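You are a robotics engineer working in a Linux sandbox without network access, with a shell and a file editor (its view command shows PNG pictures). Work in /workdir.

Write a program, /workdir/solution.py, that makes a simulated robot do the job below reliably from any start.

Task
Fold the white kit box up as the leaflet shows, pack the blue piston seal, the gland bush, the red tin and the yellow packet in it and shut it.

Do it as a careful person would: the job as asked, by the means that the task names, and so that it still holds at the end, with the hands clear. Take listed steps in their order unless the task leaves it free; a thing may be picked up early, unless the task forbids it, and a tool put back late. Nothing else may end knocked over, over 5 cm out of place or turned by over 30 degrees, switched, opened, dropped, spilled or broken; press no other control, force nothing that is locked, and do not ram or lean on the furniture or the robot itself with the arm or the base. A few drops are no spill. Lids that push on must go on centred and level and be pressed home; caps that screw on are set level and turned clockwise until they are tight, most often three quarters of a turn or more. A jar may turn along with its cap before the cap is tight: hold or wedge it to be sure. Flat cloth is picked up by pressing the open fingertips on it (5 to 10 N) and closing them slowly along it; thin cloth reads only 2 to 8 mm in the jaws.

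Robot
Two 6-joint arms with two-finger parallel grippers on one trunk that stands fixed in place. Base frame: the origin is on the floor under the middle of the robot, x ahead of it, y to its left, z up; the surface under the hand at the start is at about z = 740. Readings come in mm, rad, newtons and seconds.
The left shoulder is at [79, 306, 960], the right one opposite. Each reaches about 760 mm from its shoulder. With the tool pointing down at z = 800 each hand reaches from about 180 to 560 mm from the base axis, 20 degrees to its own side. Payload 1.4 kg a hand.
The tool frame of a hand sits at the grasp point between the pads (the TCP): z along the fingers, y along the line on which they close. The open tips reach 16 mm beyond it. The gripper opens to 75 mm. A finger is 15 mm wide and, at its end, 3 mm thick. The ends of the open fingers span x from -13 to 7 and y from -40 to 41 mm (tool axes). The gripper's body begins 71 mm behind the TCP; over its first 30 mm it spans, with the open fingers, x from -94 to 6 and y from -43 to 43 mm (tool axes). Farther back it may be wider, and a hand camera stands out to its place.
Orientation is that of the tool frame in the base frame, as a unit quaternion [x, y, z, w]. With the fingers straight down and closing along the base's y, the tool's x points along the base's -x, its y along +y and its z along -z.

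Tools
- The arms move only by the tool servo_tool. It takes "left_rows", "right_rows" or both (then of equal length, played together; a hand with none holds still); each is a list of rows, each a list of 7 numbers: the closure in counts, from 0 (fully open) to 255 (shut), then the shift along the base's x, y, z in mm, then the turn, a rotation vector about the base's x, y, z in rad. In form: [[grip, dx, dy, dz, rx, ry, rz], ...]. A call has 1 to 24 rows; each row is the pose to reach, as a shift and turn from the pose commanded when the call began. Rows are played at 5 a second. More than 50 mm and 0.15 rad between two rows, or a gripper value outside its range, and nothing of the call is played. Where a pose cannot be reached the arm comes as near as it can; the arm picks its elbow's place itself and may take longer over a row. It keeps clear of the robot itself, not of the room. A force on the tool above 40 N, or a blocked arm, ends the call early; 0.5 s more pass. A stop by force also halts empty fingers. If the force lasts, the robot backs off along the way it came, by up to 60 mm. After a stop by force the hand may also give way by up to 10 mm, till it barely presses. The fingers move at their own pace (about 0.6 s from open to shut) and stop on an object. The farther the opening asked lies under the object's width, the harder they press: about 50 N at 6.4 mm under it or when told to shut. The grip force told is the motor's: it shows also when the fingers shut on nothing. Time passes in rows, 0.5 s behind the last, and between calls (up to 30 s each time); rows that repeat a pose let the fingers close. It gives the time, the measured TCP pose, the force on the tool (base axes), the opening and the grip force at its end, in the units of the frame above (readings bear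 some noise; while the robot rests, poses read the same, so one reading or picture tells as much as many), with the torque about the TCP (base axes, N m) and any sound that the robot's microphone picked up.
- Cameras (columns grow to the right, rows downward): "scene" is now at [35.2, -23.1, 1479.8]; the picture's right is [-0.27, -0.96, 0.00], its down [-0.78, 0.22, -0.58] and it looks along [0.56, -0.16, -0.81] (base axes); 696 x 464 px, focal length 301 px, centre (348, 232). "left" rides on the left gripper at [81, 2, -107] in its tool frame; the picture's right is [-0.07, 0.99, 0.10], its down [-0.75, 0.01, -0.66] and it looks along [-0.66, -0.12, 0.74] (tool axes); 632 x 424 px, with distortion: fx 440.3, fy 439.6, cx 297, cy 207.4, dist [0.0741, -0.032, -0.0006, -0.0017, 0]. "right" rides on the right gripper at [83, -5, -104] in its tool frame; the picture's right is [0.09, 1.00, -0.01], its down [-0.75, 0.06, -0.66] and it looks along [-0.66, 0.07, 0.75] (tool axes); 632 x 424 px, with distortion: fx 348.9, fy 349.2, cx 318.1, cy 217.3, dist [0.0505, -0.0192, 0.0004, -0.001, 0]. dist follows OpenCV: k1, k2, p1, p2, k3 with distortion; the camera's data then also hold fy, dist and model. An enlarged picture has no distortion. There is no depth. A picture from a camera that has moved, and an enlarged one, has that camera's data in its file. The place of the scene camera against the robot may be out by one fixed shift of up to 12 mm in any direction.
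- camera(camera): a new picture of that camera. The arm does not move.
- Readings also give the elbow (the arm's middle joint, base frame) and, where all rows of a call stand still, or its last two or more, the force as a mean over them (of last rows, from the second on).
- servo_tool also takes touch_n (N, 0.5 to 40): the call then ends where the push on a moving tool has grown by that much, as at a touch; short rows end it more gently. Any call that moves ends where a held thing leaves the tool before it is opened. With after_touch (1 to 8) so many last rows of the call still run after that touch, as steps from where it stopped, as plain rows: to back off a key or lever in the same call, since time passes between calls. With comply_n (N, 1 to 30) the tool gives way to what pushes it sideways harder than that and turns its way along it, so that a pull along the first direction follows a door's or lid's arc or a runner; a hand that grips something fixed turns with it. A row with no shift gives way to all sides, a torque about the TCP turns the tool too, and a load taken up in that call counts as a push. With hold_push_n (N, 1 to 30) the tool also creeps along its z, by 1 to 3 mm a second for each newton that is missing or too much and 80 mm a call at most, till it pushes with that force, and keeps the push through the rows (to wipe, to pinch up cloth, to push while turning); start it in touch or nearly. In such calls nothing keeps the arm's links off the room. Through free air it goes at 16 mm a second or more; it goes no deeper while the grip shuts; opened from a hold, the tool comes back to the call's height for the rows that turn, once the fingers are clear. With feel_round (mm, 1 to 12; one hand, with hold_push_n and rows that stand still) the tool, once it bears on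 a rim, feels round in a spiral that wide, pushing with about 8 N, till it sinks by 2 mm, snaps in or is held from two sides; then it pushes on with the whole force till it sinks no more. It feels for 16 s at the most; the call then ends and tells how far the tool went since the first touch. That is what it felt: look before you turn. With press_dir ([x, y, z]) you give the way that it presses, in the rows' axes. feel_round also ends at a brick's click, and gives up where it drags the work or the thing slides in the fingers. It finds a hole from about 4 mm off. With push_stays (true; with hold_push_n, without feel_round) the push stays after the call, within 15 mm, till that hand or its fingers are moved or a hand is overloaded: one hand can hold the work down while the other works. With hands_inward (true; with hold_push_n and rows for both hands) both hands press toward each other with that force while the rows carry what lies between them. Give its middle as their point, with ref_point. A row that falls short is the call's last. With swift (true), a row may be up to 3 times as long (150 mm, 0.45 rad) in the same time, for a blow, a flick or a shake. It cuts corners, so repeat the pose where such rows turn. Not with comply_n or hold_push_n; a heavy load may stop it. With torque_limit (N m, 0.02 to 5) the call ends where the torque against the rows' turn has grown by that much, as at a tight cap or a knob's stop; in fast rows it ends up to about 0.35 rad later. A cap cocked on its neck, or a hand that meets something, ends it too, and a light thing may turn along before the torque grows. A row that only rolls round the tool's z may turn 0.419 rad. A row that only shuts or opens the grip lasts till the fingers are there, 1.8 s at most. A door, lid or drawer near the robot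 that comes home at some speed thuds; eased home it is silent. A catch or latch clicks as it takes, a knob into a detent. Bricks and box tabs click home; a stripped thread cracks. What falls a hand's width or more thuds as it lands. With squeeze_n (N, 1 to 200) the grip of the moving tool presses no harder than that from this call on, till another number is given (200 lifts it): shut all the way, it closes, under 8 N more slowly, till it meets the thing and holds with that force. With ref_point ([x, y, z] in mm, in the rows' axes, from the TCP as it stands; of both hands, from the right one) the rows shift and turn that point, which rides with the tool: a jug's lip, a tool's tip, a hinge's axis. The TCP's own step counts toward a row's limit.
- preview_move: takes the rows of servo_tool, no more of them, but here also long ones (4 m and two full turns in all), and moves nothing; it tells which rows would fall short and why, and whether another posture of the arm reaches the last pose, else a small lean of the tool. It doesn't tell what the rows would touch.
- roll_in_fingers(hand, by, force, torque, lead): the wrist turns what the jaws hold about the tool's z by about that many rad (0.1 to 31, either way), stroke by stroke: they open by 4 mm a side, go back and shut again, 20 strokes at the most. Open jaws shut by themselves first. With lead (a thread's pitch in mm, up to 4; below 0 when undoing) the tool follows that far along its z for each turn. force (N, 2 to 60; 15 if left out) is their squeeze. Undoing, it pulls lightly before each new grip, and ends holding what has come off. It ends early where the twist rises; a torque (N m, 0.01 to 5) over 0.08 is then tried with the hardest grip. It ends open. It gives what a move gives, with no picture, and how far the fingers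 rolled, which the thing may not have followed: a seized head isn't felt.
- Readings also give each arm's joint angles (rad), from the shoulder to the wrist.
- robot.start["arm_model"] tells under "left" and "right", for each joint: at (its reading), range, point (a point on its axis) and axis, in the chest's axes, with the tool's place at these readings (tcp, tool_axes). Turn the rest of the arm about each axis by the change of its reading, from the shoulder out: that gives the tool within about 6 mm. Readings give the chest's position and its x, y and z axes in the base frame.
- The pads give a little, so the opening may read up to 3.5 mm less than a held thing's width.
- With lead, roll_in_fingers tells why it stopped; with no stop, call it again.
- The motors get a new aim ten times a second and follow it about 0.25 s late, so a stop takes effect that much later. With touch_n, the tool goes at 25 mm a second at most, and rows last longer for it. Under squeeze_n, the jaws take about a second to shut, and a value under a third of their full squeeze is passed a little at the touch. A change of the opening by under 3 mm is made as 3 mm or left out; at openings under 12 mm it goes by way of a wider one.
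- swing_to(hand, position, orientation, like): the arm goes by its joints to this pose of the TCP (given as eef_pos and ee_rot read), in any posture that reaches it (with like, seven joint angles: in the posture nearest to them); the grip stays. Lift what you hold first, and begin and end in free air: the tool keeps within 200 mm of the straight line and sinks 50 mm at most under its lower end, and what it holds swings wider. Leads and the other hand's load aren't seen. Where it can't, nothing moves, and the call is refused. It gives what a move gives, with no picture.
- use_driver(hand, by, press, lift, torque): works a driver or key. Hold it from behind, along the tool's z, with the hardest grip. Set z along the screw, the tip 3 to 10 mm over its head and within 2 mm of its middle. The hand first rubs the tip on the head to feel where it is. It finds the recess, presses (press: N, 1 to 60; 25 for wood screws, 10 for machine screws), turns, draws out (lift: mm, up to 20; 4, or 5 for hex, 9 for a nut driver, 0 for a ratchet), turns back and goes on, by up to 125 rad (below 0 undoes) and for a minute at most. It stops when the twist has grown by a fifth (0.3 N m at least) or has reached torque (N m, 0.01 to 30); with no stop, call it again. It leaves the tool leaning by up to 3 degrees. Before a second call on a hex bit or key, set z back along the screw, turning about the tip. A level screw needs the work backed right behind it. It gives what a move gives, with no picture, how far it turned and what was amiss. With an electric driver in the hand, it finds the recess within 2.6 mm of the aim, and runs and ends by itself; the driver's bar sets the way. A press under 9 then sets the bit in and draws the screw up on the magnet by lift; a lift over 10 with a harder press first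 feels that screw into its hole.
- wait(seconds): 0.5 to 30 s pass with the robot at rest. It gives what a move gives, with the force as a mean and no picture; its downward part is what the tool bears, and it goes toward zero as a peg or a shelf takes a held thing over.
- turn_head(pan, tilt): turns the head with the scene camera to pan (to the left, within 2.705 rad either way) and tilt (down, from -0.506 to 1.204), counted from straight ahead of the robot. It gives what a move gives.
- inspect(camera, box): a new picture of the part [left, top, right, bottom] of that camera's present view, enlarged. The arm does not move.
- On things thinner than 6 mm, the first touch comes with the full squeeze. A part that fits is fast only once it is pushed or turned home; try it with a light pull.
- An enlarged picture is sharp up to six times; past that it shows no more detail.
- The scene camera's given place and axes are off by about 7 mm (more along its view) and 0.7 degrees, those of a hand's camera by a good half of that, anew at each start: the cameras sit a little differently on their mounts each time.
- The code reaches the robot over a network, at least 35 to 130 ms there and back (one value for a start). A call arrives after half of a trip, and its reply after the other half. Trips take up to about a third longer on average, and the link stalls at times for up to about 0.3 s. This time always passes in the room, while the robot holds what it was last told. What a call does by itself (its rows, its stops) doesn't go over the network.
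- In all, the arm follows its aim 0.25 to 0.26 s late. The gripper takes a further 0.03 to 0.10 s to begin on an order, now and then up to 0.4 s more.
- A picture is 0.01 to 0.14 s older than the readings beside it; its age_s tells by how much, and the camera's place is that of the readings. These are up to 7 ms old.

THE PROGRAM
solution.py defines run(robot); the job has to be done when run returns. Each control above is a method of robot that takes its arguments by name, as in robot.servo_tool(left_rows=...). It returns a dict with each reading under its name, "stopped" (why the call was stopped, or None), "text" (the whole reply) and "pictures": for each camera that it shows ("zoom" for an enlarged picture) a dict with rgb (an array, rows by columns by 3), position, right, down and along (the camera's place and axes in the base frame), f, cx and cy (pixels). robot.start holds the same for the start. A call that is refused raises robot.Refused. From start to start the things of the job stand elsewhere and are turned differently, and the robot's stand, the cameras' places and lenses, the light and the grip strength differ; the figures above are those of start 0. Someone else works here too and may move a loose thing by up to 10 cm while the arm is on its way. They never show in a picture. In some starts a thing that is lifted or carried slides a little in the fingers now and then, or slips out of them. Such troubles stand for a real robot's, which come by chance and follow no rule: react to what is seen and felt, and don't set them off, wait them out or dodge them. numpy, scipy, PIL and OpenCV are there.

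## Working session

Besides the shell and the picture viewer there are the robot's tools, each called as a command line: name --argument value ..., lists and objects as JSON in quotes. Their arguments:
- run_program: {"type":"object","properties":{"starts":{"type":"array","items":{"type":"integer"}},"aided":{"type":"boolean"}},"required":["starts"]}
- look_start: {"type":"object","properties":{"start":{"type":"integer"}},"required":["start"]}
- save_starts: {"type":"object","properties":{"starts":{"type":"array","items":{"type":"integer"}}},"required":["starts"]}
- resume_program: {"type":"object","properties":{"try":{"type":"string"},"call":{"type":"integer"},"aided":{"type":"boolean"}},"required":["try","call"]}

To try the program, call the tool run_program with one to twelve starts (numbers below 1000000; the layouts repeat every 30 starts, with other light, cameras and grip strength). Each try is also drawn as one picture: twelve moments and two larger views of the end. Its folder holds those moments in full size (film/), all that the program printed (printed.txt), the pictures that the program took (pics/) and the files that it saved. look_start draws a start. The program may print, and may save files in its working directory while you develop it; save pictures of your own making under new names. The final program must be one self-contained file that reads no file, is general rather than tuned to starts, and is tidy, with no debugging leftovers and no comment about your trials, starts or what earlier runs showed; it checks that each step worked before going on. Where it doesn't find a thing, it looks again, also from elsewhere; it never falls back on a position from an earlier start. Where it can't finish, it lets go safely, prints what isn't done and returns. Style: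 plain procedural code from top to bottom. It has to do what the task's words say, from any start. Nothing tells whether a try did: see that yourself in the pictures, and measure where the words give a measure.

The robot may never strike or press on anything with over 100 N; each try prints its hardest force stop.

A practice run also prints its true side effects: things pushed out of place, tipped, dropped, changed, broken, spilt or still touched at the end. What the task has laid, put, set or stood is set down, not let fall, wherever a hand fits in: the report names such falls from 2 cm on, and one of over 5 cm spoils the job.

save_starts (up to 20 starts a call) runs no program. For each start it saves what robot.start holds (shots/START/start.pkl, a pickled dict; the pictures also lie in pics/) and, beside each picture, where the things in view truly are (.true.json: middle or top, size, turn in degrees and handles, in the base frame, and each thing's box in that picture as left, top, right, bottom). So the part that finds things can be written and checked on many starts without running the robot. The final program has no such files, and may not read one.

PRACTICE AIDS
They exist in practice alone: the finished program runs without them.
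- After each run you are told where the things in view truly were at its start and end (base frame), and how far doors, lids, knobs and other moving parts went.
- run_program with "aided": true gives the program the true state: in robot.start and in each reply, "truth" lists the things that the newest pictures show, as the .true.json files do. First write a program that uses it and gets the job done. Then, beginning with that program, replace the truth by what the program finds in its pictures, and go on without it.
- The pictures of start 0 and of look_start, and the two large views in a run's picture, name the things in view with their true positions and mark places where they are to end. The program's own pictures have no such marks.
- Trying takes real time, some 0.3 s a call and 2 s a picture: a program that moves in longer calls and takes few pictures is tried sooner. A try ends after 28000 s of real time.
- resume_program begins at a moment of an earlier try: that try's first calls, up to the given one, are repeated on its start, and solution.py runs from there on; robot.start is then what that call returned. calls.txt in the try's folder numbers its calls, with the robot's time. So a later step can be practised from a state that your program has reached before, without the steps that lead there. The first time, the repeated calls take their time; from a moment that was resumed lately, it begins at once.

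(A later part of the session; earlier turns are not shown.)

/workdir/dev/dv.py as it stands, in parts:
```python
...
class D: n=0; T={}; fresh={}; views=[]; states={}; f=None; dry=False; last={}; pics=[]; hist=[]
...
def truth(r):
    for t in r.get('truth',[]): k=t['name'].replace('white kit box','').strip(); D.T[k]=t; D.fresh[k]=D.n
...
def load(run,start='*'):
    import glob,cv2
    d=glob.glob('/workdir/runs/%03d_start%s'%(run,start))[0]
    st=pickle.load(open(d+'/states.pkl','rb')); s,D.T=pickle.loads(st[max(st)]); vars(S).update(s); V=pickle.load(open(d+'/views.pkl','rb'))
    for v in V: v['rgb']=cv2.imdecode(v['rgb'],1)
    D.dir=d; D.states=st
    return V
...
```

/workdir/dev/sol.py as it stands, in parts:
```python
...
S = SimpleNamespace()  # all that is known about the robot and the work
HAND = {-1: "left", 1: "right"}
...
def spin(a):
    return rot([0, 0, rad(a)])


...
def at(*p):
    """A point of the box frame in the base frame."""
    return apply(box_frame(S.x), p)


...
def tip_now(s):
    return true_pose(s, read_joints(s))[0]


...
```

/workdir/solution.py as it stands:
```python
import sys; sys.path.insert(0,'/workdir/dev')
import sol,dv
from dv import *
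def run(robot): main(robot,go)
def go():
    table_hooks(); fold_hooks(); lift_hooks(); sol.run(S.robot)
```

run_program --starts '[3,14,41,6,13,15,16,17,19,20,21,25]' --aided true

```text
start 3: the program ran to its end; ended at 880 s after 965 calls; force stops 0; side effects: sk box on the floor; picture: runs/085_start3/film.png
truly, at the start (base frame, mm): white kit box middle [428.0, -78.0, 732.0], turned -111.0 degrees; blue piston seal middle [380.0, -400.0, 739.0], turned 100.0 degrees; white kit box inside top [429.0, -78.0, 733.0], turned -111.0 degrees; gland bush middle [646.0, 59.0, 740.0], turned -36.0 degrees; red tin middle [365.0, -248.0, 739.0], turned 91.0 degrees; yellow packet middle [439.0, 130.0, 739.0], turned -179.0 degrees; white kit box right front ear middle [296.0, -144.0, 732.0], turned to -0.0 degrees (shut 90.0, open 0.0); white kit box right side middle [388.0, -179.0, 732.0], turned to 0.0 degrees (shut 90.0, open 0.0); white kit box right back ear middle [478.0, -214.0, 732.0], turned to 0.0 degrees (shut 90.0, open 0.0); white kit box front wall middle [337.0, -43.0, 732.0], turned to -0.0 degrees (shut 90.0, open 0.0); white kit box wall top middle [313.0, -33.0, 732.0], turned to -0.0 degrees (shut 90.0, open 0.0); white kit box inner wall middle [289.0, -24.0, 732.0], turned to -0.0 degrees (shut 90.0, open 0.0); white kit box back wall middle [518.0, -112.0, 732.0], turned to -0.0 degrees (shut 90.0, open 0.0); white kit box right lid wing middle [570.0, -239.0, 732.0], turned to 0.0 degrees (shut 90.0, open 0.0); white kit box lid middle [603.0, -145.0, 732.0], turned to 0.0 degrees (shut 90.0, open 0.0); white kit box left front ear middle [374.0, 60.0, 732.0], turned to -0.0 degrees (shut 90.0, open 0.0)
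truly, at the end (base frame, mm): white kit box middle [280.0, -134.0, 40.0], turned -119.0 degrees; blue piston seal middle [343.0, -176.0, 21.0], turned 165.0 degrees; gland bush middle [352.0, -171.0, 3.0], turned -169.0 degrees; red tin middle [307.0, -216.0, 18.0], turned 47.0 degrees; yellow packet middle [341.0, -105.0, 20.0], turned 158.0 degrees
truly, parts that move: white kit box right front ear turns from 90 (shut) to 0 (open) degrees: -0 at the start, -78.9 to 172 on the way, 89.6 at the end; white kit box right side turns from 90 (shut) to 0 (open) degrees: 0 at the start, 0 to 161.2 on the way, 89.7 at the end; white kit box right back ear turns from 90 (shut) to 0 (open) degrees: 0 at the start, -78.9 to 172 on the way, 89.4 at the end; white kit box front wall turns from 90 (shut) to 0 (open) degrees: -0 at the start, -0 to 90.6 on the way, 89.4 at the end; white kit box wall top turns from 90 (shut) to 0 (open) degrees: -0 at the start, -0 to 87.7 on the way, 83.3 at the end; white kit box inner wall turns from 90 (shut) to 0 (open) degrees: -0 at the start, -1.4 to 109.7 on the way, 95.7 at the end; white kit box back wall turns from 90 (shut) to 0 (open) degrees: -0 at the start, -1.1 to 90.5 on the way, 74.5 at the end; white kit box right lid wing turns from 90 (shut) to 0 (open) degrees: 0 at the start, 0 to 172 on the way, 93 at the end

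start 14: the program ran to its end; ended at 1078 s after 1173 calls; force stops 0; side effects: none; picture: runs/085_start14/film.png
truly, at the start (base frame, mm): white kit box middle [331.0, 111.0, 741.0], turned -123.0 degrees; blue piston seal middle [339.0, -203.0, 749.0], turned 74.0 degrees; white kit box inside top [332.0, 110.0, 743.0], turned -123.0 degrees; gland bush middle [321.0, 300.0, 749.0], turned 29.0 degrees; red tin middle [272.0, -127.0, 749.0], turned 7.0 degrees; yellow packet middle [195.0, 356.0, 750.0], turned -120.0 degrees; white kit box right side middle [271.0, 19.0, 741.0], turned to 0.0 degrees (shut 90.0, open 0.0); white kit box right back ear middle [352.0, -33.0, 741.0], turned to 0.0 degrees (shut 90.0, open 0.0); white kit box right front ear middle [188.0, 73.0, 741.0], turned to -0.0 degrees (shut 90.0, open 0.0); white kit box back wall middle [412.0, 58.0, 742.0], turned to 0.0 degrees (shut 90.0, open 0.0); white kit box right lid wing middle [437.0, -76.0, 741.0], turned to 0.0 degrees (shut 90.0, open 0.0); white kit box front wall middle [249.0, 164.0, 741.0], turned to 0.0 degrees (shut 90.0, open 0.0); white kit box left front ear middle [306.0, 256.0, 741.0], turned to -0.0 degrees (shut 90.0, open 0.0); white kit box wall top middle [228.0, 178.0, 741.0], turned to 0.0 degrees (shut 90.0, open 0.0); white kit box lid middle [489.0, 9.0, 741.0], turned to -0.0 degrees (shut 90.0, open 0.0); white kit box inner wall middle [206.0, 191.0, 741.0], turned to 0.0 degrees (shut 90.0, open 0.0)
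truly, at the end (base frame, mm): white kit box middle [350.0, -84.0, 741.0], turned -90.0 degrees; blue piston seal middle [375.0, -118.0, 752.0], turned 56.0 degrees; white kit box inside top [351.0, -84.0, 743.0], turned -90.0 degrees; gland bush middle [378.0, -50.0, 752.0], turned -15.0 degrees; red tin middle [319.0, -120.0, 752.0], turned -18.0 degrees; yellow packet middle [191.0, 353.0, 750.0], turned -116.0 degrees; leaflet middle [598.0, 469.0, 873.0], turned -87.0 degrees; white kit box right side middle [350.0, -170.0, 764.0], turned to 89.4 degrees (shut 90.0, open 0.0); white kit box right front ear middle [279.0, -142.0, 764.0], turned to 89.6 degrees (shut 90.0, open 0.0)
truly, parts that move: white kit box right side turns from 90 (shut) to 0 (open) degrees: 0 at the start, 0 to 161 on the way, 89.4 at the end; white kit box right back ear turns from 90 (shut) to 0 (open) degrees: 0 at the start, -78.7 to 172 on the way, 88.8 at the end; white kit box right front ear turns from 90 (shut) to 0 (open) degrees: -0 at the start, -78.7 to 172 on the way, 89.6 at the end; white kit box back wall turns from 90 (shut) to 0 (open) degrees: 0 at the start, -1.1 to 85.6 on the way, 34.8 at the end; white kit box right lid wing turns from 90 (shut) to 0 (open) degrees: 0 at the start, 0 to 172 on the way, 92.8 at the end; white kit box front wall turns from 90 (shut) to 0 (open) degrees: 0 at the start, 0 to 90.6 on the way, 89.4 at the end; white kit box left front ear turns from 90 (shut) to 0 (open) degrees: -0 at the start, -78.2 to 172 on the way, 89.6 at the end; white kit box wall top turns from 90 (shut) to 0 (open) degrees: 0 at the start, -0.1 to 98.1 on the way, 83.9 at the end

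start 41: the program ran to its end; ended at 714 s after 787 calls; force stops 0; side effects: none; picture: runs/085_start41/film.png
truly, at the start (base frame, mm): white kit box middle [448.0, -66.0, 750.0], turned -123.0 degrees; blue piston seal middle [576.0, 135.0, 756.0], turned -129.0 degrees; white kit box inside top [449.0, -67.0, 752.0], turned -123.0 degrees; gland bush middle [542.0, 288.0, 758.0], turned 174.0 degrees; red tin middle [295.0, -173.0, 758.0], turned -42.0 degrees; yellow packet middle [344.0, -364.0, 757.0], turned -32.0 degrees; white kit box right side middle [389.0, -158.0, 750.0], turned to 0.0 degrees (shut 90.0, open 0.0); white kit box right back ear middle [470.0, -210.0, 750.0], turned to 0.0 degrees (shut 90.0, open 0.0); white kit box right front ear middle [306.0, -105.0, 750.0], turned to -0.0 degrees (shut 90.0, open 0.0); white kit box back wall middle [529.0, -118.0, 750.0], turned to -0.0 degrees (shut 90.0, open 0.0); white kit box right lid wing middle [556.0, -253.0, 750.0], turned to 0.0 degrees (shut 90.0, open 0.0); white kit box front wall middle [366.0, -14.0, 750.0], turned to -0.0 degrees (shut 90.0, open 0.0); white kit box wall top middle [345.0, 0.0, 750.0], turned to -0.0 degrees (shut 90.0, open 0.0); white kit box inner wall middle [323.0, 13.0, 750.0], turned to 0.0 degrees (shut 90.0, open 0.0); white kit box lid middle [607.0, -168.0, 750.0], turned to 0.0 degrees (shut 90.0, open 0.0); white kit box left side middle [507.0, 26.0, 750.0], turned to 0.0 degrees (shut 90.0, open 0.0)
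truly, at the end (base frame, mm): white kit box middle [346.0, -52.0, 750.0], turned -90.0 degrees; white kit box inside top [348.0, -52.0, 752.0], turned -90.0 degrees
truly, parts that move: white kit box right side turns from 90 (shut) to 0 (open) degrees: 0 at the start, 0 to 161 on the way, 89.5 at the end; white kit box right back ear turns from 90 (shut) to 0 (open) degrees: 0 at the start, -78.7 to 172 on the way, 89.5 at the end; white kit box right front ear turns from 90 (shut) to 0 (open) degrees: -0 at the start, -78.7 to 172 on the way, 89.6 at the end; white kit box back wall turns from 90 (shut) to 0 (open) degrees: -0 at the start, -1.1 to 90.5 on the way, 90.5 at the end; white kit box right lid wing turns from 90 (shut) to 0 (open) degrees: 0 at the start, 0 to 172 on the way, 92.8 at the end; white kit box front wall turns from 90 (shut) to 0 (open) degrees: -0 at the start, -0 to 90.6 on the way, 89.4 at the end; white kit box wall top turns from 90 (shut) to 0 (open) degrees: -0 at the start, -0 to 97.8 on the way, 86.9 at the end; white kit box inner wall turns from 90 (shut) to 0 (open) degrees: 0 at the start, -7.7 to 109.7 on the way, 92.2 at the end

start 6: the program ran to its end; ended at 857 s after 933 calls; force stops 0; side effects: none; picture: runs/085_start6/film.png
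truly, at the start (base frame, mm): white kit box middle [310.0, 225.0, 746.0], turned -68.0 degrees; blue piston seal middle [187.0, 499.0, 752.0], turned 3.0 degrees; white kit box inside top [312.0, 225.0, 747.0], turned -68.0 degrees; gland bush middle [292.0, 428.0, 753.0], turned -78.0 degrees; red tin middle [342.0, -155.0, 753.0], turned 55.0 degrees; yellow packet middle [426.0, -30.0, 753.0], turned 45.0 degrees; white kit box right front ear middle [258.0, 87.0, 746.0], turned to -0.0 degrees (shut 90.0, open 0.0); white kit box right side middle [350.0, 123.0, 746.0], turned to 0.0 degrees (shut 90.0, open 0.0); white kit box left side middle [270.0, 326.0, 746.0], turned to 0.0 degrees (shut 90.0, open 0.0); white kit box left front ear middle [178.0, 290.0, 746.0], turned to -0.0 degrees (shut 90.0, open 0.0); white kit box wall top middle [196.0, 180.0, 746.0], turned to -0.0 degrees (shut 90.0, open 0.0); white kit box front wall middle [220.0, 189.0, 746.0], turned to -0.0 degrees (shut 90.0, open 0.0); white kit box inner wall middle [172.0, 170.0, 746.0], turned to 0.0 degrees (shut 90.0, open 0.0); white kit box left back ear middle [359.0, 361.0, 746.0], turned to 0.0 degrees (shut 90.0, open 0.0); white kit box right back ear middle [439.0, 159.0, 746.0], turned to 0.0 degrees (shut 90.0, open 0.0); white kit box back wall middle [400.0, 260.0, 746.0], turned to -0.0 degrees (shut 90.0, open 0.0)
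truly, at the end (base frame, mm): white kit box middle [336.0, -7.0, 746.0], turned -86.0 degrees; white kit box inside top [338.0, -7.0, 747.0], turned -86.0 degrees; leaflet middle [394.0, 661.0, 877.0], turned -53.0 degrees
truly, parts that move: white kit box right front ear turns from 90 (shut) to 0 (open) degrees: -0 at the start, -78.9 to 172 on the way, 89.6 at the end; white kit box right side turns from 90 (shut) to 0 (open) degrees: 0 at the start, 0 to 161.1 on the way, 91.4 at the end; white kit box left side turns from 90 (shut) to 0 (open) degrees: 0 at the start, 0 to 160.8 on the way, 90.9 at the end; white kit box left front ear turns from 90 (shut) to 0 (open) degrees: -0 at the start, -78.1 to 172 on the way, 89.6 at the end; white kit box wall top turns from 90 (shut) to 0 (open) degrees: -0 at the start, -0 to 98.6 on the way, 85 at the end; white kit box front wall turns from 90 (shut) to 0 (open) degrees: -0 at the start, -0 to 90.6 on the way, 89.4 at the end; white kit box inner wall turns from 90 (shut) to 0 (open) degrees: 0 at the start, -8.4 to 108.5 on the way, 94 at the end; white kit box left back ear turns from 90 (shut) to 0 (open) degrees: 0 at the start, -78.1 to 172 on the way, 89.4 at the end

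start 13: the program ran to its end; ended at 736 s after 808 calls; force stops 1, the hardest at 40 N; side effects: none; picture: runs/085_start13/film.png
truly, at the start (base frame, mm): white kit box middle [424.0, 150.0, 733.0], turned -95.0 degrees; blue piston seal middle [497.0, -66.0, 740.0], turned -130.0 degrees; white kit box inside top [425.0, 150.0, 734.0], turned -95.0 degrees; gland bush middle [626.0, -230.0, 741.0], turned 37.0 degrees; red tin middle [446.0, 320.0, 740.0], turned 114.0 degrees; yellow packet middle [374.0, 341.0, 740.0], turned 163.0 degrees; white kit box left front ear middle [334.0, 268.0, 733.0], turned to -0.0 degrees (shut 90.0, open 0.0); white kit box wall top middle [301.0, 161.0, 733.0], turned to -0.0 degrees (shut 90.0, open 0.0); white kit box inner wall middle [276.0, 163.0, 733.0], turned to 0.0 degrees (shut 90.0, open 0.0); white kit box front wall middle [327.0, 159.0, 733.0], turned to -0.0 degrees (shut 90.0, open 0.0); white kit box left side middle [433.0, 259.0, 733.0], turned to 0.0 degrees (shut 90.0, open 0.0); white kit box right front ear middle [315.0, 50.0, 733.0], turned to -0.0 degrees (shut 90.0, open 0.0); white kit box left back ear middle [529.0, 251.0, 733.0], turned to 0.0 degrees (shut 90.0, open 0.0); white kit box right side middle [414.0, 42.0, 733.0], turned to 0.0 degrees (shut 90.0, open 0.0); white kit box back wall middle [520.0, 142.0, 733.0], turned to -0.0 degrees (shut 90.0, open 0.0); white kit box right back ear middle [510.0, 34.0, 733.0], turned to 0.0 degrees (shut 90.0, open 0.0)
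truly, at the end (base frame, mm): white kit box middle [313.0, -3.0, 733.0], turned -88.0 degrees; blue piston seal middle [330.0, -232.0, 740.0], turned -148.0 degrees; white kit box inside top [315.0, -3.0, 734.0], turned -88.0 degrees; gland bush middle [397.0, -305.0, 741.0], turned 22.0 degrees; red tin middle [446.0, 320.0, 740.0], turned 114.0 degrees; yellow packet middle [374.0, 341.0, 740.0], turned 163.0 degrees
truly, parts that move: white kit box left front ear turns from 90 (shut) to 0 (open) degrees: -0 at the start, -77.6 to 172 on the way, 89.6 at the end; white kit box wall top turns from 90 (shut) to 0 (open) degrees: -0 at the start, -0 to 96.6 on the way, 83.3 at the end; white kit box inner wall turns from 90 (shut) to 0 (open) degrees: 0 at the start, -1.5 to 109.7 on the way, 95.7 at the end; white kit box front wall turns from 90 (shut) to 0 (open) degrees: -0 at the start, -0.1 to 90.6 on the way, 89.4 at the end; white kit box left side turns from 90 (shut) to 0 (open) degrees: 0 at the start, 0 to 160.7 on the way, 91.4 at the end; white kit box right front ear turns from 90 (shut) to 0 (open) degrees: -0 at the start, -78.8 to 172 on the way, 89.9 at the end; white kit box left back ear turns from 90 (shut) to 0 (open) degrees: 0 at the start, -77.6 to 172 on the way, 89.5 at the end; white kit box right side turns from 90 (shut) to 0 (open) degrees: 0 at the start, 0 to 161 on the way, 88.7 at the end

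start 15: the program ran to its end; ended at 772 s after 814 calls; force stops 0; side effects: none; picture: runs/085_start15/film.png
truly, at the start (base frame, mm): white kit box middle [458.0, -31.0, 745.0], turned -83.0 degrees; blue piston seal middle [506.0, -234.0, 752.0], turned -96.0 degrees; white kit box inside top [460.0, -31.0, 747.0], turned -83.0 degrees; gland bush middle [306.0, -209.0, 753.0], turned 132.0 degrees; red tin middle [461.0, 220.0, 753.0], turned 10.0 degrees; yellow packet middle [341.0, 167.0, 752.0], turned 103.0 degrees; white kit box right front ear middle [372.0, -151.0, 745.0], turned to -0.0 degrees (shut 90.0, open 0.0); white kit box inner wall middle [311.0, -49.0, 745.0], turned to 0.0 degrees (shut 90.0, open 0.0); white kit box wall top middle [336.0, -46.0, 745.0], turned to -0.0 degrees (shut 90.0, open 0.0); white kit box front wall middle [362.0, -43.0, 745.0], turned to -0.0 degrees (shut 90.0, open 0.0); white kit box right side middle [471.0, -139.0, 745.0], turned to 0.0 degrees (shut 90.0, open 0.0); white kit box left front ear middle [346.0, 65.0, 745.0], turned to -0.0 degrees (shut 90.0, open 0.0); white kit box right back ear middle [566.0, -128.0, 745.0], turned to 0.0 degrees (shut 90.0, open 0.0); white kit box left side middle [445.0, 77.0, 745.0], turned to 0.0 degrees (shut 90.0, open 0.0); white kit box back wall middle [554.0, -19.0, 745.0], turned to -0.0 degrees (shut 90.0, open 0.0); white kit box left back ear middle [540.0, 89.0, 745.0], turned to 0.0 degrees (shut 90.0, open 0.0)
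truly, at the end (base frame, mm): white kit box middle [327.0, 3.0, 745.0], turned -88.0 degrees; white kit box inside top [328.0, 3.0, 747.0], turned -88.0 degrees
truly, parts that move: white kit box right front ear turns from 90 (shut) to 0 (open) degrees: -0 at the start, -78.7 to 172 on the way, 89.6 at the end; white kit box inner wall turns from 90 (shut) to 0 (open) degrees: 0 at the start, -2.9 to 109.6 on the way, 93.2 at the end; white kit box wall top turns from 90 (shut) to 0 (open) degrees: -0 at the start, -0.2 to 97.9 on the way, 87 at the end; white kit box front wall turns from 90 (shut) to 0 (open) degrees: -0 at the start, -0 to 90.6 on the way, 89.4 at the end; white kit box right side turns from 90 (shut) to 0 (open) degrees: 0 at the start, 0 to 161 on the way, 91.1 at the end; white kit box left front ear turns from 90 (shut) to 0 (open) degrees: -0 at the start, -78.9 to 172 on the way, 89.6 at the end; white kit box right back ear turns from 90 (shut) to 0 (open) degrees: 0 at the start, -78.6 to 172 on the way, 89.4 at the end; white kit box left side turns from 90 (shut) to 0 (open) degrees: 0 at the start, 0 to 161.4 on the way, 90.9 at the end

start 16: the program ran to its end; ended at 698 s after 743 calls; force stops 0; side effects: none; picture: runs/085_start16/film.png
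truly, at the start (base frame, mm): white kit box middle [361.0, 7.0, 735.0], turned -92.0 degrees; blue piston seal middle [283.0, 229.0, 742.0], turned 62.0 degrees; white kit box inside top [363.0, 7.0, 737.0], turned -92.0 degrees; gland bush middle [517.0, 226.0, 742.0], turned -103.0 degrees; red tin middle [344.0, -291.0, 743.0], turned -123.0 degrees; yellow packet middle [295.0, -184.0, 743.0], turned -99.0 degrees; white kit box left front ear middle [266.0, 120.0, 735.0], turned to -0.0 degrees (shut 90.0, open 0.0); white kit box right side middle [357.0, -102.0, 735.0], turned to 0.0 degrees (shut 90.0, open 0.0); white kit box left side middle [365.0, 116.0, 735.0], turned to 0.0 degrees (shut 90.0, open 0.0); white kit box right front ear middle [257.0, -98.0, 735.0], turned to -0.0 degrees (shut 90.0, open 0.0); white kit box front wall middle [264.0, 11.0, 735.0], turned to -0.0 degrees (shut 90.0, open 0.0); white kit box wall top middle [238.0, 12.0, 735.0], turned to -0.0 degrees (shut 90.0, open 0.0); white kit box right back ear middle [453.0, -106.0, 735.0], turned to 0.0 degrees (shut 90.0, open 0.0); white kit box inner wall middle [213.0, 13.0, 735.0], turned to 0.0 degrees (shut 90.0, open 0.0); white kit box left back ear middle [461.0, 112.0, 735.0], turned to 0.0 degrees (shut 90.0, open 0.0); white kit box back wall middle [458.0, 3.0, 735.0], turned to -0.0 degrees (shut 90.0, open 0.0)
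truly, at the end (base frame, mm): white kit box middle [342.0, -27.0, 735.0], turned -88.0 degrees; white kit box inside top [343.0, -27.0, 737.0], turned -88.0 degrees
truly, parts that move: white kit box left front ear turns from 90 (shut) to 0 (open) degrees: -0 at the start, -77.9 to 172 on the way, 89.6 at the end; white kit box right side turns from 90 (shut) to 0 (open) degrees: 0 at the start, 0 to 161.1 on the way, 91.2 at the end; white kit box left side turns from 90 (shut) to 0 (open) degrees: 0 at the start, 0 to 160.8 on the way, 90.9 at the end; white kit box right front ear turns from 90 (shut) to 0 (open) degrees: -0 at the start, -78.9 to 172 on the way, 89.6 at the end; white kit box front wall turns from 90 (shut) to 0 (open) degrees: -0 at the start, -0.1 to 90.6 on the way, 89.4 at the end; white kit box wall top turns from 90 (shut) to 0 (open) degrees: -0 at the start, -0 to 98 on the way, 85.3 at the end; white kit box right back ear turns from 90 (shut) to 0 (open) degrees: 0 at the start, -78.9 to 172 on the way, 89.4 at the end; white kit box inner wall turns from 90 (shut) to 0 (open) degrees: 0 at the start, -5.4 to 108.6 on the way, 93.9 at the end

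start 17: the program ran to its end; ended at 920 s after 964 calls; force stops 0; side effects: none; picture: runs/085_start17/film.png
truly, at the start (base frame, mm): white kit box middle [394.0, -47.0, 732.0], turned -108.0 degrees; blue piston seal middle [377.0, -275.0, 739.0], turned -141.0 degrees; white kit box inside top [396.0, -48.0, 733.0], turned -108.0 degrees; gland bush middle [367.0, 194.0, 739.0], turned 61.0 degrees; red tin middle [480.0, 137.0, 740.0], turned -126.0 degrees; yellow packet middle [298.0, -251.0, 740.0], turned 111.0 degrees; white kit box left front ear middle [333.0, 87.0, 732.0], turned to -0.0 degrees (shut 90.0, open 0.0); white kit box front wall middle [302.0, -18.0, 732.0], turned to -0.0 degrees (shut 90.0, open 0.0); white kit box wall top middle [277.0, -10.0, 732.0], turned to -0.0 degrees (shut 90.0, open 0.0); white kit box left side middle [427.0, 57.0, 732.0], turned to 0.0 degrees (shut 90.0, open 0.0); white kit box inner wall middle [253.0, -3.0, 732.0], turned to 0.0 degrees (shut 90.0, open 0.0); white kit box right side middle [362.0, -151.0, 732.0], turned to 0.0 degrees (shut 90.0, open 0.0); white kit box right front ear middle [267.0, -121.0, 732.0], turned to -0.0 degrees (shut 90.0, open 0.0); white kit box right back ear middle [453.0, -180.0, 732.0], turned to 0.0 degrees (shut 90.0, open 0.0); white kit box left back ear middle [519.0, 28.0, 732.0], turned to 0.0 degrees (shut 90.0, open 0.0); white kit box back wall middle [487.0, -76.0, 732.0], turned to -0.0 degrees (shut 90.0, open 0.0)
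truly, at the end (base frame, mm): white kit box middle [334.0, -34.0, 732.0], turned -84.0 degrees; white kit box inside top [335.0, -34.0, 733.0], turned -84.0 degrees
truly, parts that move: white kit box left front ear turns from 90 (shut) to 0 (open) degrees: -0 at the start, -77.4 to 172 on the way, 89.6 at the end; white kit box front wall turns from 90 (shut) to 0 (open) degrees: -0 at the start, -0 to 90.6 on the way, 89.4 at the end; white kit box wall top turns from 90 (shut) to 0 (open) degrees: -0 at the start, -0 to 97.9 on the way, 85 at the end; white kit box left side turns from 90 (shut) to 0 (open) degrees: 0 at the start, 0 to 160.6 on the way, 91.6 at the end; white kit box inner wall turns from 90 (shut) to 0 (open) degrees: 0 at the start, -2.9 to 108.7 on the way, 94.1 at the end; white kit box right side turns from 90 (shut) to 0 (open) degrees: 0 at the start, 0 to 161.4 on the way, 90.1 at the end; white kit box right front ear turns from 90 (shut) to 0 (open) degrees: -0 at the start, -78.9 to 172 on the way, 89.6 at the end; white kit box right back ear turns from 90 (shut) to 0 (open) degrees: 0 at the start, -78.9 to 172 on the way, 89.4 at the end

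start 19: the program ran to its end; ended at 808 s after 831 calls; force stops 0; side effects: none; picture: runs/085_start19/film.png
truly, at the start (base frame, mm): white kit box middle [507.0, -129.0, 746.0], turned -120.0 degrees; blue piston seal middle [487.0, 108.0, 752.0], turned -118.0 degrees; white kit box inside top [508.0, -130.0, 747.0], turned -120.0 degrees; gland bush middle [387.0, 191.0, 753.0], turned 19.0 degrees; red tin middle [445.0, -426.0, 753.0], turned 14.0 degrees; yellow packet middle [306.0, -287.0, 753.0], turned 54.0 degrees; white kit box inner wall middle [379.0, -54.0, 746.0], turned to 0.0 degrees (shut 90.0, open 0.0); white kit box right front ear middle [366.0, -173.0, 746.0], turned to -0.0 degrees (shut 90.0, open 0.0); white kit box wall top middle [401.0, -67.0, 746.0], turned to -0.0 degrees (shut 90.0, open 0.0); white kit box right side middle [452.0, -223.0, 746.0], turned to 0.0 degrees (shut 90.0, open 0.0); white kit box front wall middle [423.0, -80.0, 746.0], turned to -0.0 degrees (shut 90.0, open 0.0); white kit box left front ear middle [476.0, 15.0, 746.0], turned to -0.0 degrees (shut 90.0, open 0.0); white kit box right back ear middle [535.0, -272.0, 746.0], turned to 0.0 degrees (shut 90.0, open 0.0); white kit box left side middle [562.0, -35.0, 746.0], turned to 0.0 degrees (shut 90.0, open 0.0); white kit box back wall middle [590.0, -178.0, 746.0], turned to -0.0 degrees (shut 90.0, open 0.0); white kit box right lid wing middle [622.0, -311.0, 746.0], turned to 0.0 degrees (shut 90.0, open 0.0)
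truly, at the end (base frame, mm): white kit box middle [339.0, -69.0, 746.0], turned -90.0 degrees; white kit box inside top [340.0, -69.0, 747.0], turned -90.0 degrees; white kit box right side middle [339.0, -155.0, 768.0], turned to 91.0 degrees (shut 90.0, open 0.0); white kit box right lid wing middle [344.0, -150.0, 770.0], turned to 92.9 degrees (shut 90.0, open 0.0)
truly, parts that move: white kit box inner wall turns from 90 (shut) to 0 (open) degrees: 0 at the start, -7.5 to 109 on the way, 92.7 at the end; white kit box right front ear turns from 90 (shut) to 0 (open) degrees: -0 at the start, -78.9 to 172 on the way, 89.6 at the end; white kit box wall top turns from 90 (shut) to 0 (open) degrees: -0 at the start, -0 to 98 on the way, 86.3 at the end; white kit box right side turns from 90 (shut) to 0 (open) degrees: 0 at the start, 0 to 161.3 on the way, 91 at the end; white kit box front wall turns from 90 (shut) to 0 (open) degrees: -0 at the start, -0 to 90.1 on the way, 89.4 at the end; white kit box left front ear turns from 90 (shut) to 0 (open) degrees: -0 at the start, -78.9 to 172 on the way, 89.6 at the end; white kit box right back ear turns from 90 (shut) to 0 (open) degrees: 0 at the start, -78.9 to 172 on the way, 89.4 at the end; white kit box left side turns from 90 (shut) to 0 (open) degrees: 0 at the start, 0 to 161.1 on the way, 90.9 at the end

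start 20: the program ran to its end; ended at 833 s after 935 calls; force stops 0; side effects: none; picture: runs/085_start20/film.png
truly, at the start (base frame, mm): white kit box middle [472.0, -26.0, 749.0], turned -118.0 degrees; blue piston seal middle [434.0, 179.0, 757.0], turned -121.0 degrees; white kit box inside top [474.0, -27.0, 751.0], turned -118.0 degrees; gland bush middle [535.0, -256.0, 756.0], turned 63.0 degrees; red tin middle [524.0, 199.0, 757.0], turned 107.0 degrees; yellow packet middle [427.0, -255.0, 756.0], turned -110.0 degrees; white kit box inner wall middle [342.0, 45.0, 749.0], turned to 0.0 degrees (shut 90.0, open 0.0); white kit box wall top middle [364.0, 32.0, 749.0], turned to -0.0 degrees (shut 90.0, open 0.0); white kit box front wall middle [387.0, 20.0, 749.0], turned to -0.0 degrees (shut 90.0, open 0.0); white kit box right side middle [420.0, -122.0, 749.0], turned to 0.0 degrees (shut 90.0, open 0.0); white kit box left front ear middle [437.0, 117.0, 749.0], turned to -0.0 degrees (shut 90.0, open 0.0); white kit box right front ear middle [333.0, -75.0, 749.0], turned to -0.0 degrees (shut 90.0, open 0.0); white kit box right back ear middle [505.0, -168.0, 749.0], turned to 0.0 degrees (shut 90.0, open 0.0); white kit box left side middle [524.0, 70.0, 749.0], turned to 0.0 degrees (shut 90.0, open 0.0); white kit box right lid wing middle [593.0, -204.0, 749.0], turned to 0.0 degrees (shut 90.0, open 0.0); white kit box back wall middle [557.0, -72.0, 749.0], turned to -0.0 degrees (shut 90.0, open 0.0)
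truly, at the end (base frame, mm): white kit box middle [336.0, -50.0, 749.0], turned -89.0 degrees; white kit box inside top [337.0, -50.0, 751.0], turned -89.0 degrees
truly, parts that move: white kit box inner wall turns from 90 (shut) to 0 (open) degrees: 0 at the start, -6.5 to 102.1 on the way, 90.4 at the end; white kit box wall top turns from 90 (shut) to 0 (open) degrees: -0 at the start, -0.2 to 98.1 on the way, 90.1 at the end; white kit box front wall turns from 90 (shut) to 0 (open) degrees: -0 at the start, -0 to 90.6 on the way, 89.4 at the end; white kit box right side turns from 90 (shut) to 0 (open) degrees: 0 at the start, 0 to 160.9 on the way, 89.7 at the end; white kit box left front ear turns from 90 (shut) to 0 (open) degrees: -0 at the start, -76.7 to 172 on the way, 89.6 at the end; white kit box right front ear turns from 90 (shut) to 0 (open) degrees: -0 at the start, -78.4 to 172 on the way, 89.6 at the end; white kit box right back ear turns from 90 (shut) to 0 (open) degrees: 0 at the start, -78.4 to 172 on the way, 89.4 at the end; white kit box left side turns from 90 (shut) to 0 (open) degrees: 0 at the start, 0 to 160.8 on the way, 89.7 at the end

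start 21: the program ran to its end; ended at 802 s after 858 calls; force stops 0; side effects: none; picture: runs/085_start21/film.png
truly, at the start (base frame, mm): white kit box middle [364.0, 62.0, 736.0], turned -83.0 degrees; blue piston seal middle [416.0, -168.0, 744.0], turned 103.0 degrees; white kit box inside top [365.0, 62.0, 738.0], turned -83.0 degrees; gland bush middle [471.0, 407.0, 744.0], turned 131.0 degrees; red tin middle [321.0, -132.0, 744.0], turned 78.0 degrees; yellow packet middle [315.0, 441.0, 745.0], turned -47.0 degrees; white kit box right front ear middle [278.0, -58.0, 736.0], turned to -0.0 degrees (shut 90.0, open 0.0); white kit box front wall middle [268.0, 50.0, 736.0], turned to -0.0 degrees (shut 90.0, open 0.0); white kit box wall top middle [242.0, 47.0, 736.0], turned to -0.0 degrees (shut 90.0, open 0.0); white kit box inner wall middle [217.0, 44.0, 736.0], turned to 0.0 degrees (shut 90.0, open 0.0); white kit box right side middle [377.0, -47.0, 736.0], turned to 0.0 degrees (shut 90.0, open 0.0); white kit box right back ear middle [472.0, -35.0, 736.0], turned to 0.0 degrees (shut 90.0, open 0.0); white kit box left front ear middle [252.0, 158.0, 736.0], turned to -0.0 degrees (shut 90.0, open 0.0); white kit box left side middle [351.0, 170.0, 736.0], turned to 0.0 degrees (shut 90.0, open 0.0); white kit box back wall middle [460.0, 73.0, 736.0], turned to -0.0 degrees (shut 90.0, open 0.0); white kit box left back ear middle [446.0, 181.0, 736.0], turned to 0.0 degrees (shut 90.0, open 0.0)
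truly, at the end (base frame, mm): white kit box middle [327.0, -20.0, 736.0], turned -85.0 degrees; white kit box inside top [328.0, -20.0, 738.0], turned -85.0 degrees
truly, parts that move: white kit box right front ear turns from 90 (shut) to 0 (open) degrees: -0 at the start, -78.5 to 172 on the way, 89.6 at the end; white kit box front wall turns from 90 (shut) to 0 (open) degrees: -0 at the start, -0 to 90.6 on the way, 89.4 at the end; white kit box wall top turns from 90 (shut) to 0 (open) degrees: -0 at the start, -0 to 98.1 on the way, 85.2 at the end; white kit box inner wall turns from 90 (shut) to 0 (open) degrees: 0 at the start, -4.2 to 108.9 on the way, 93.9 at the end; white kit box right side turns from 90 (shut) to 0 (open) degrees: 0 at the start, 0 to 160.9 on the way, 90.7 at the end; white kit box right back ear turns from 90 (shut) to 0 (open) degrees: 0 at the start, -78.5 to 172 on the way, 89.4 at the end; white kit box left front ear turns from 90 (shut) to 0 (open) degrees: -0 at the start, -78.8 to 172 on the way, 89.6 at the end; white kit box left side turns from 90 (shut) to 0 (open) degrees: 0 at the start, 0 to 161 on the way, 90.1 at the end

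start 25: the program ran to its end; ended at 809 s after 847 calls; force stops 0; side effects: none; picture: runs/085_start25/film.png
truly, at the start (base frame, mm): white kit box middle [433.0, -24.0, 734.0], turned -99.0 degrees; blue piston seal middle [372.0, 281.0, 741.0], turned -113.0 degrees; white kit box inside top [434.0, -25.0, 735.0], turned -99.0 degrees; gland bush middle [211.0, -367.0, 741.0], turned -80.0 degrees; red tin middle [239.0, 223.0, 741.0], turned 117.0 degrees; yellow packet middle [290.0, -177.0, 741.0], turned -10.0 degrees; white kit box left front ear middle [351.0, 98.0, 734.0], turned to -0.0 degrees (shut 90.0, open 0.0); white kit box inner wall middle [286.0, -2.0, 734.0], turned to 0.0 degrees (shut 90.0, open 0.0); white kit box wall top middle [311.0, -6.0, 734.0], turned to -0.0 degrees (shut 90.0, open 0.0); white kit box front wall middle [337.0, -10.0, 734.0], turned to -0.0 degrees (shut 90.0, open 0.0); white kit box right front ear middle [318.0, -117.0, 734.0], turned to -0.0 degrees (shut 90.0, open 0.0); white kit box left side middle [449.0, 83.0, 734.0], turned to 0.0 degrees (shut 90.0, open 0.0); white kit box right side middle [416.0, -132.0, 734.0], turned to 0.0 degrees (shut 90.0, open 0.0); white kit box left back ear middle [544.0, 69.0, 734.0], turned to 0.0 degrees (shut 90.0, open 0.0); white kit box right back ear middle [511.0, -147.0, 734.0], turned to 0.0 degrees (shut 90.0, open 0.0); white kit box back wall middle [528.0, -39.0, 734.0], turned to -0.0 degrees (shut 90.0, open 0.0)
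truly, at the end (base frame, mm): white kit box middle [335.0, -23.0, 734.0], turned -88.0 degrees; yellow packet middle [302.0, 10.0, 744.0], turned 2.0 degrees
truly, parts that move: white kit box left front ear turns from 90 (shut) to 0 (open) degrees: -0 at the start, -78.9 to 172 on the way, 89.6 at the end; white kit box inner wall turns from 90 (shut) to 0 (open) degrees: 0 at the start, -4.8 to 109.5 on the way, 94.3 at the end; white kit box wall top turns from 90 (shut) to 0 (open) degrees: -0 at the start, -0 to 98.2 on the way, 84.8 at the end; white kit box front wall turns from 90 (shut) to 0 (open) degrees: -0 at the start, -0 to 90.6 on the way, 89.4 at the end; white kit box right front ear turns from 90 (shut) to 0 (open) degrees: -0 at the start, -78.9 to 172 on the way, 89.6 at the end; white kit box left side turns from 90 (shut) to 0 (open) degrees: 0 at the start, 0 to 161 on the way, 91.4 at the end; white kit box right side turns from 90 (shut) to 0 (open) degrees: 0 at the start, 0 to 161.3 on the way, 89 at the end; white kit box left back ear turns from 90 (shut) to 0 (open) degrees: 0 at the start, -78.8 to 172 on the way, 89.4 at the end
```

```bash
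cd /workdir && python3 dev/lg.py 85
```

```text
== start13 place [430 0 -96]; 
  PRINT advance_blank: the gland bush is not in the jaws
 ; g38; g50; D; ^26; 197:L8; ^112; 217:L59; ^31; 280:R10; ^76; 300:R4/52; ^78; 310:R6/52; 
  SHORT 331 ['lift_edge'] r row 1: the arm would meet the other arm; short by 8.0 mm and 0.017 rad; no clear posture r
 ; ^82; 355:R7/52; ^81; ^82; 
  STOP 406 stopped in row 3 (left hand): the force on the tool passed its limit at 40 N 
 ; lift_side:; 420:R52; ^13; 544:F0 T5; 547:RB83; ^6; 569:RB83 F0 T7; 572:R92 RB89/79; ^0; 586:F1 T8; 589:R85/92 RB89/78; ^0; 601:R90 F1 T8; 604:R84/92; ^0; 616:F1 T8; 619:RB89/76; ^0; 631:F0 T8; 634:RB89/74; ^0; 648:F0 T8; ^2; 664:F0 T14; 679:F30 T42/15 I0/23; 691:F41 T31/14 I0/16; clickclick; 759 raise_lid t676 [349 5 -89 0] RB76 B16 RW4; 777 twist_wings t704 [313 -3 -88 0] B3 Lid46 LW54 RW59; 
  PRINT Gave up because the box is not to be seen. 
 ; 808 end real1130 t736 [313 -3 -88 0]
== start14 place [430 0 -96]; g48; g46; D; T; D; ^40; 222:L15; ^20; 281:R5; ^40; 303:R16; ^10; 418:F0 T16; ^14; 437:F5 T19; 455:F43 T28/21; clickclick; 542:B33 LW62/55 RW56; 545:LW55; 595:LW93; 634:RW93; g48; g39; g46; 
  PRINT carry_in: the yellow packet is not where it was seen
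 ; 
  PRINT carry_in: the yellow packet is not in the jaws
 ; 
  PRINT Gave up because the yellow packet cannot be brought into the box. 
 ; 1173 end real1342 t1078 [350 -84 -90 0]
== start15 place [430 0 -96]; g43; T; D; ^24; 140:L8; ^40; 158:L16; 192:L90 LF-40 LB-40; ^29; 215:R9; ^50; 233:R47; ^8; 
  SHORT 341 ['lift_front'] l row 3: the arm would meet the other arm; short by 3.0 mm and 0.105 rad; no clear posture r
 ; 352:F1 T0; ^56; 
  SHORT 373 ['lift_front'] l row 5: the arm would meet the other arm; short by 14.0 mm and 0.0 rad; no clear posture re
 ; 381:F26 T14/6; 396:F32/43 T31/8 I0/10; clickclick; 540:LW94; 581:RW96; g51; g36; g43; g43; 807 shut_lid t761 [327 3 -88 0] T87 I93 B90 Lid94 Fl84; 
  PRINT The box is folded, packed and shut.
 ; 814 end real1148 t772 [327 3 -88 0]
== start16 place [430 -10 -96]; g42; D; ^66; 128:L46; ^41; 191:R16; 225:R90 RF-40 RB-40; ^6; 
  SHORT 299 ['lift_front'] l row 7: the arm would meet the other arm; short by 15.0 mm and 0.0 rad; no clear posture re
 ; 
  NOTE 301 left hand out of reach, approached as far as the arm can: row 6 (row 6: the arm would meet the other arm; short by 5.0 mm and 0.0 rad)
 ; 305:F0 T27; 323:F42 T27; clickclick; 463:LW94; 500:RW93; g46; g46; g44; g42; 736 shut_lid t688 [342 -27 -88 0] B89 Lid95 Fl85; 
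  PRINT The box is folded, packed and shut.
 ; 743 end real1051 t698 [342 -27 -88 0]
== start17 place [430 -20 -99]; g35; g49; T; D; D; D; D; D; D; ^22; 243:L8; ^46; 261:L46; ^26; 328:R9; ^40; 346:R16; ^10; 457:F0 T12; ^14; 476:F5 T19; 494:F42 T27/20; clickclick; 634:LW94; 673:RW93; g49; g38; 
  PRINT carry_in: the gland bush is not in the jaws
 ; g38; g48; g44; 957 shut_lid t909 [334 -34 -84 0] B90 Lid94 Fl86; 
  PRINT The box is folded, packed and shut.
 ; 964 end real1322 t920 [334 -34 -84 0]
== start19 place [420 -130 -102]; g44; g50; T; D; 
  142 unsteady -1 0.29
 ; ^12; 178:L1; ^41; 196:L21; ^25; 257:R9; ^40; 279:R17; ^8; 
  SHORT 387 ['lift_front'] l row 6: the arm would meet the other arm; short by 4.0 mm and 0.0 rad; no clear posture rea
 ; 394:F0 T38; 409:F42 T33; clickclick; 551:LW94; 590:RW93; g50; g37; g46; g44; 824 shut_lid t798 [339 -69 -90 0] I93 B88 Lid95 Fl84; 
  PRINT The box is folded, packed and shut.
 ; 831 end real1201 t808 [339 -69 -90 0]
== start20 place [440 -110 -99]; g42; 
  PRINT advance_blank: the gland bush is not in the jaws
 ; g40; g48; T; ^14; 274:L4; ^37; 296:L16; 328:L86 LF-37 LB-37; ^30; 355:R9; ^39; 373:R16; ^3; 
  SHORT 469 ['lift_front'] l row 8: the arm would meet the other arm; short by 8.0 mm and 0.0 rad; no clear posture rea
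 ; 476:F1 T1; ^12; 501:F4 T22; 519:F43 T22; clickclick; 602:B36 LW62/55 RW57; 655:LW93; 694:RW93; g48; g40; g43; g42; 928 shut_lid t823 [336 -50 -89 0] T90 I90 B88 Lid95 Fl83; 
  PRINT The box is folded, packed and shut.
 ; 935 end real1223 t833 [336 -50 -89 0]
== start21 place [430 0 -96]; 
  20 unsteady 1 0.93
 ; g52; g44; T; D; ^29; 181:L8; ^41; 199:L18; ^29; 262:R10; ^99; 284:R57; ^11; 397:F0 T10; ^2; 415:F6 T15; 433:F42 T24/17; clickclick; 495 raise_lid t445 [343 -13 -89 0] B84 Lid9 RW4; 568:LW93; 607:RW93; g52; g35; g44; g41; 851 shut_lid t791 [327 -20 -85 0] B90 Lid94 Fl86; 
  PRINT The box is folded, packed and shut.
 ; 858 end real1164 t802 [327 -20 -85 0]
== start25 place [420 -40 -96]; g44; D; ^31; 128:L9; ^111; 146:L60; ^27; 207:R8; ^42; 225:R18; 259:R91 RF-40 RB-40; ^12; 338:F0 T10; 341:RB90/80; ^11; 357:F6 T18; 360:RB90/81; 375:F42 T31/20; clickclick; 421:RB81 F89; 515:LW97; 554:RW94; 569:B36/? LW90/97; g50; g40; g40; g45; g44; 840 shut_lid t798 [335 -23 -88 0] B87 Lid88 Fl90; 
  PRINT The box is folded, packed and shut.
 ; 847 end real1196 t809 [335 -23 -88 0]
== start3 place [440 -110 -102]; g45; g41; g38; 
  PRINT advance_blank: the gland bush is not in the jaws
 ; T; D; ^34; 223:L18; ^30; 282:R8; ^38; 302:R16; ^8; 409:F0 T11; ^6; 421:F7 T16; 439:F39 T28/18 I0/11; 459 roll_front t396 [439 -117 -100 0] F88 T87 I72; clickclick; 577:LW92; 616:RW93; g53; 
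  PRINT carry_in: the gland bush is not in the jaws
 ; g40; g49; g46; g41; 
  PRINT shut_lid: the back wall gives way
 ; 
  NOTE 931 heard: thud, thud, thud, thud
 ; 
  PRINT Gave up because the box is not to be seen. 
 ; 965 end real1258 t880 [280 -134 -119 40] B74 Lid47 Fl111
== start41 place [420 -110 -102]; g41; g52; T; D; ^56; 167:L30; ^41; 232:R16; ^10; 
  SHORT 338 ['lift_front'] l row 6: the arm would meet the other arm; short by 10.0 mm and 0.0 rad; no clear posture re
 ; 345:F1 T25; 363:F43 T26; clickclick; 507:LW94; 518:RF83/90 B33; 546:RF82/90 RW93; g52; g36; g41; g38; 780 shut_lid t704 [346 -52 -90 0] I92 B90 Lid93 Fl87; 
  PRINT The box is folded, packed and shut.
 ; 787 end real1056 t714 [346 -52 -90 0]
== start6 place [430 0 -96]; 
  16 unsteady 1 0.93
 ; g44; g38; D; T; D; T; D; ^20; 215:L4; ^40; 235:L18; ^24; 298:R9; ^44; 318:R19; 352:R91 RF-39 RB-40; ^11; 
  SHORT 428 ['lift_front'] l row 5: the arm would meet the other arm; short by 11.0 mm and 0.0 rad; no clear posture re
 ; 435:F0 T13; ^13; 451:F6 T18; 469:F43 T21; clickclick; 609:LW93; 650:RW93; 
  NOTE 696 the left forearm leant on something, up to 8 N
 ; g49; g49; g37; g44; g38; 926 shut_lid t847 [336 -7 -86 0] B88 Lid95 Fl84; 
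  PRINT The box is folded, packed and shut.
 ; 933 end real1268 t857 [336 -7 -86 0]
```

```bash
cd /workdir && python3 - <<'E'
import sys,pickle,glob; sys.path.insert(0,'/workdir/dev')
import dv,sol,numpy as np
from sol import *
for s0 in (3,41,6,15,16,17,19,20,21,25):
    dv.load(85,s0); print('==',s0,end=' '); k=0
    for n,st,r in pickle.load(open(dv.D.dir+'/hist.pkl','rb')):
        dv.truth(r); T=dv.D.T
        if 'against_stop' in st:
            k+=1
            if 1<=k<=3:
                ks=[j for j in dv.D.states if j<n]; vars(S).update(pickle.loads(dv.D.states[max(ks)])[0]); S.reply=r
                print(n,*[((tip_now(s)-at(0,0,0))@spin(S.x[2])).round().astype(int)[1:] for s in HAND],*[round(T[x]['now']) for x in('back wall','lid','lid flap')],end=' | ')
    print(k)
E
```

```text
== 3 913 [-50  98] [82 35] 90 65 61 | 915 [-33  91] [78 35] 90 65 84 | 917 [-21  88] [75 35] 90 64 120 | 4
== 41 760 [-51  99] [82 35] 90 65 62 | 762 [-38  91] [78 34] 90 65 85 | 764 [-27  86] [75 34] 90 67 117 | 7
== 6 906 [-50  97] [83 33] 90 65 63 | 908 [-40  89] [78 32] 90 67 84 | 910 [-30  80] [74 31] 90 69 113 | 7
== 15 787 [-50  97] [82 33] 90 66 64 | 789 [-37  91] [79 33] 90 66 86 | 791 [-27  83] [76 32] 90 68 115 | 7
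== 16 716 [-51  97] [81 34] 90 65 62 | 718 [-40  89] [77 33] 90 66 84 | 720 [-29  84] [73 33] 90 68 116 | 7
== 17 937 [-51  97] [82 35] 90 66 63 | 939 [-37  90] [78 35] 90 67 85 | 941 [-27  83] [76 34] 90 68 114 | 7
== 19 804 [-50  98] [82 34] 90 65 62 | 806 [-40  90] [76 34] 89 68 82 | 808 [-31  83] [72 34] 90 69 114 | 7
== 20 908 [-51  97] [82 35] 90 67 62 | 910 [-38  90] [78 35] 90 68 85 | 912 [-28  84] [76 34] 90 69 114 | 7
== 21 831 [-50  99] [81 35] 90 64 63 | 833 [-37  92] [78 34] 90 64 87 | 835 [-27  84] [75 34] 90 67 117 | 7
== 25 820 [-50  98] [82 36] 90 65 63 | 822 [-37  90] [78 35] 90 65 87 | 824 [-27  84] [75 34] 90 67 116 | 7
```

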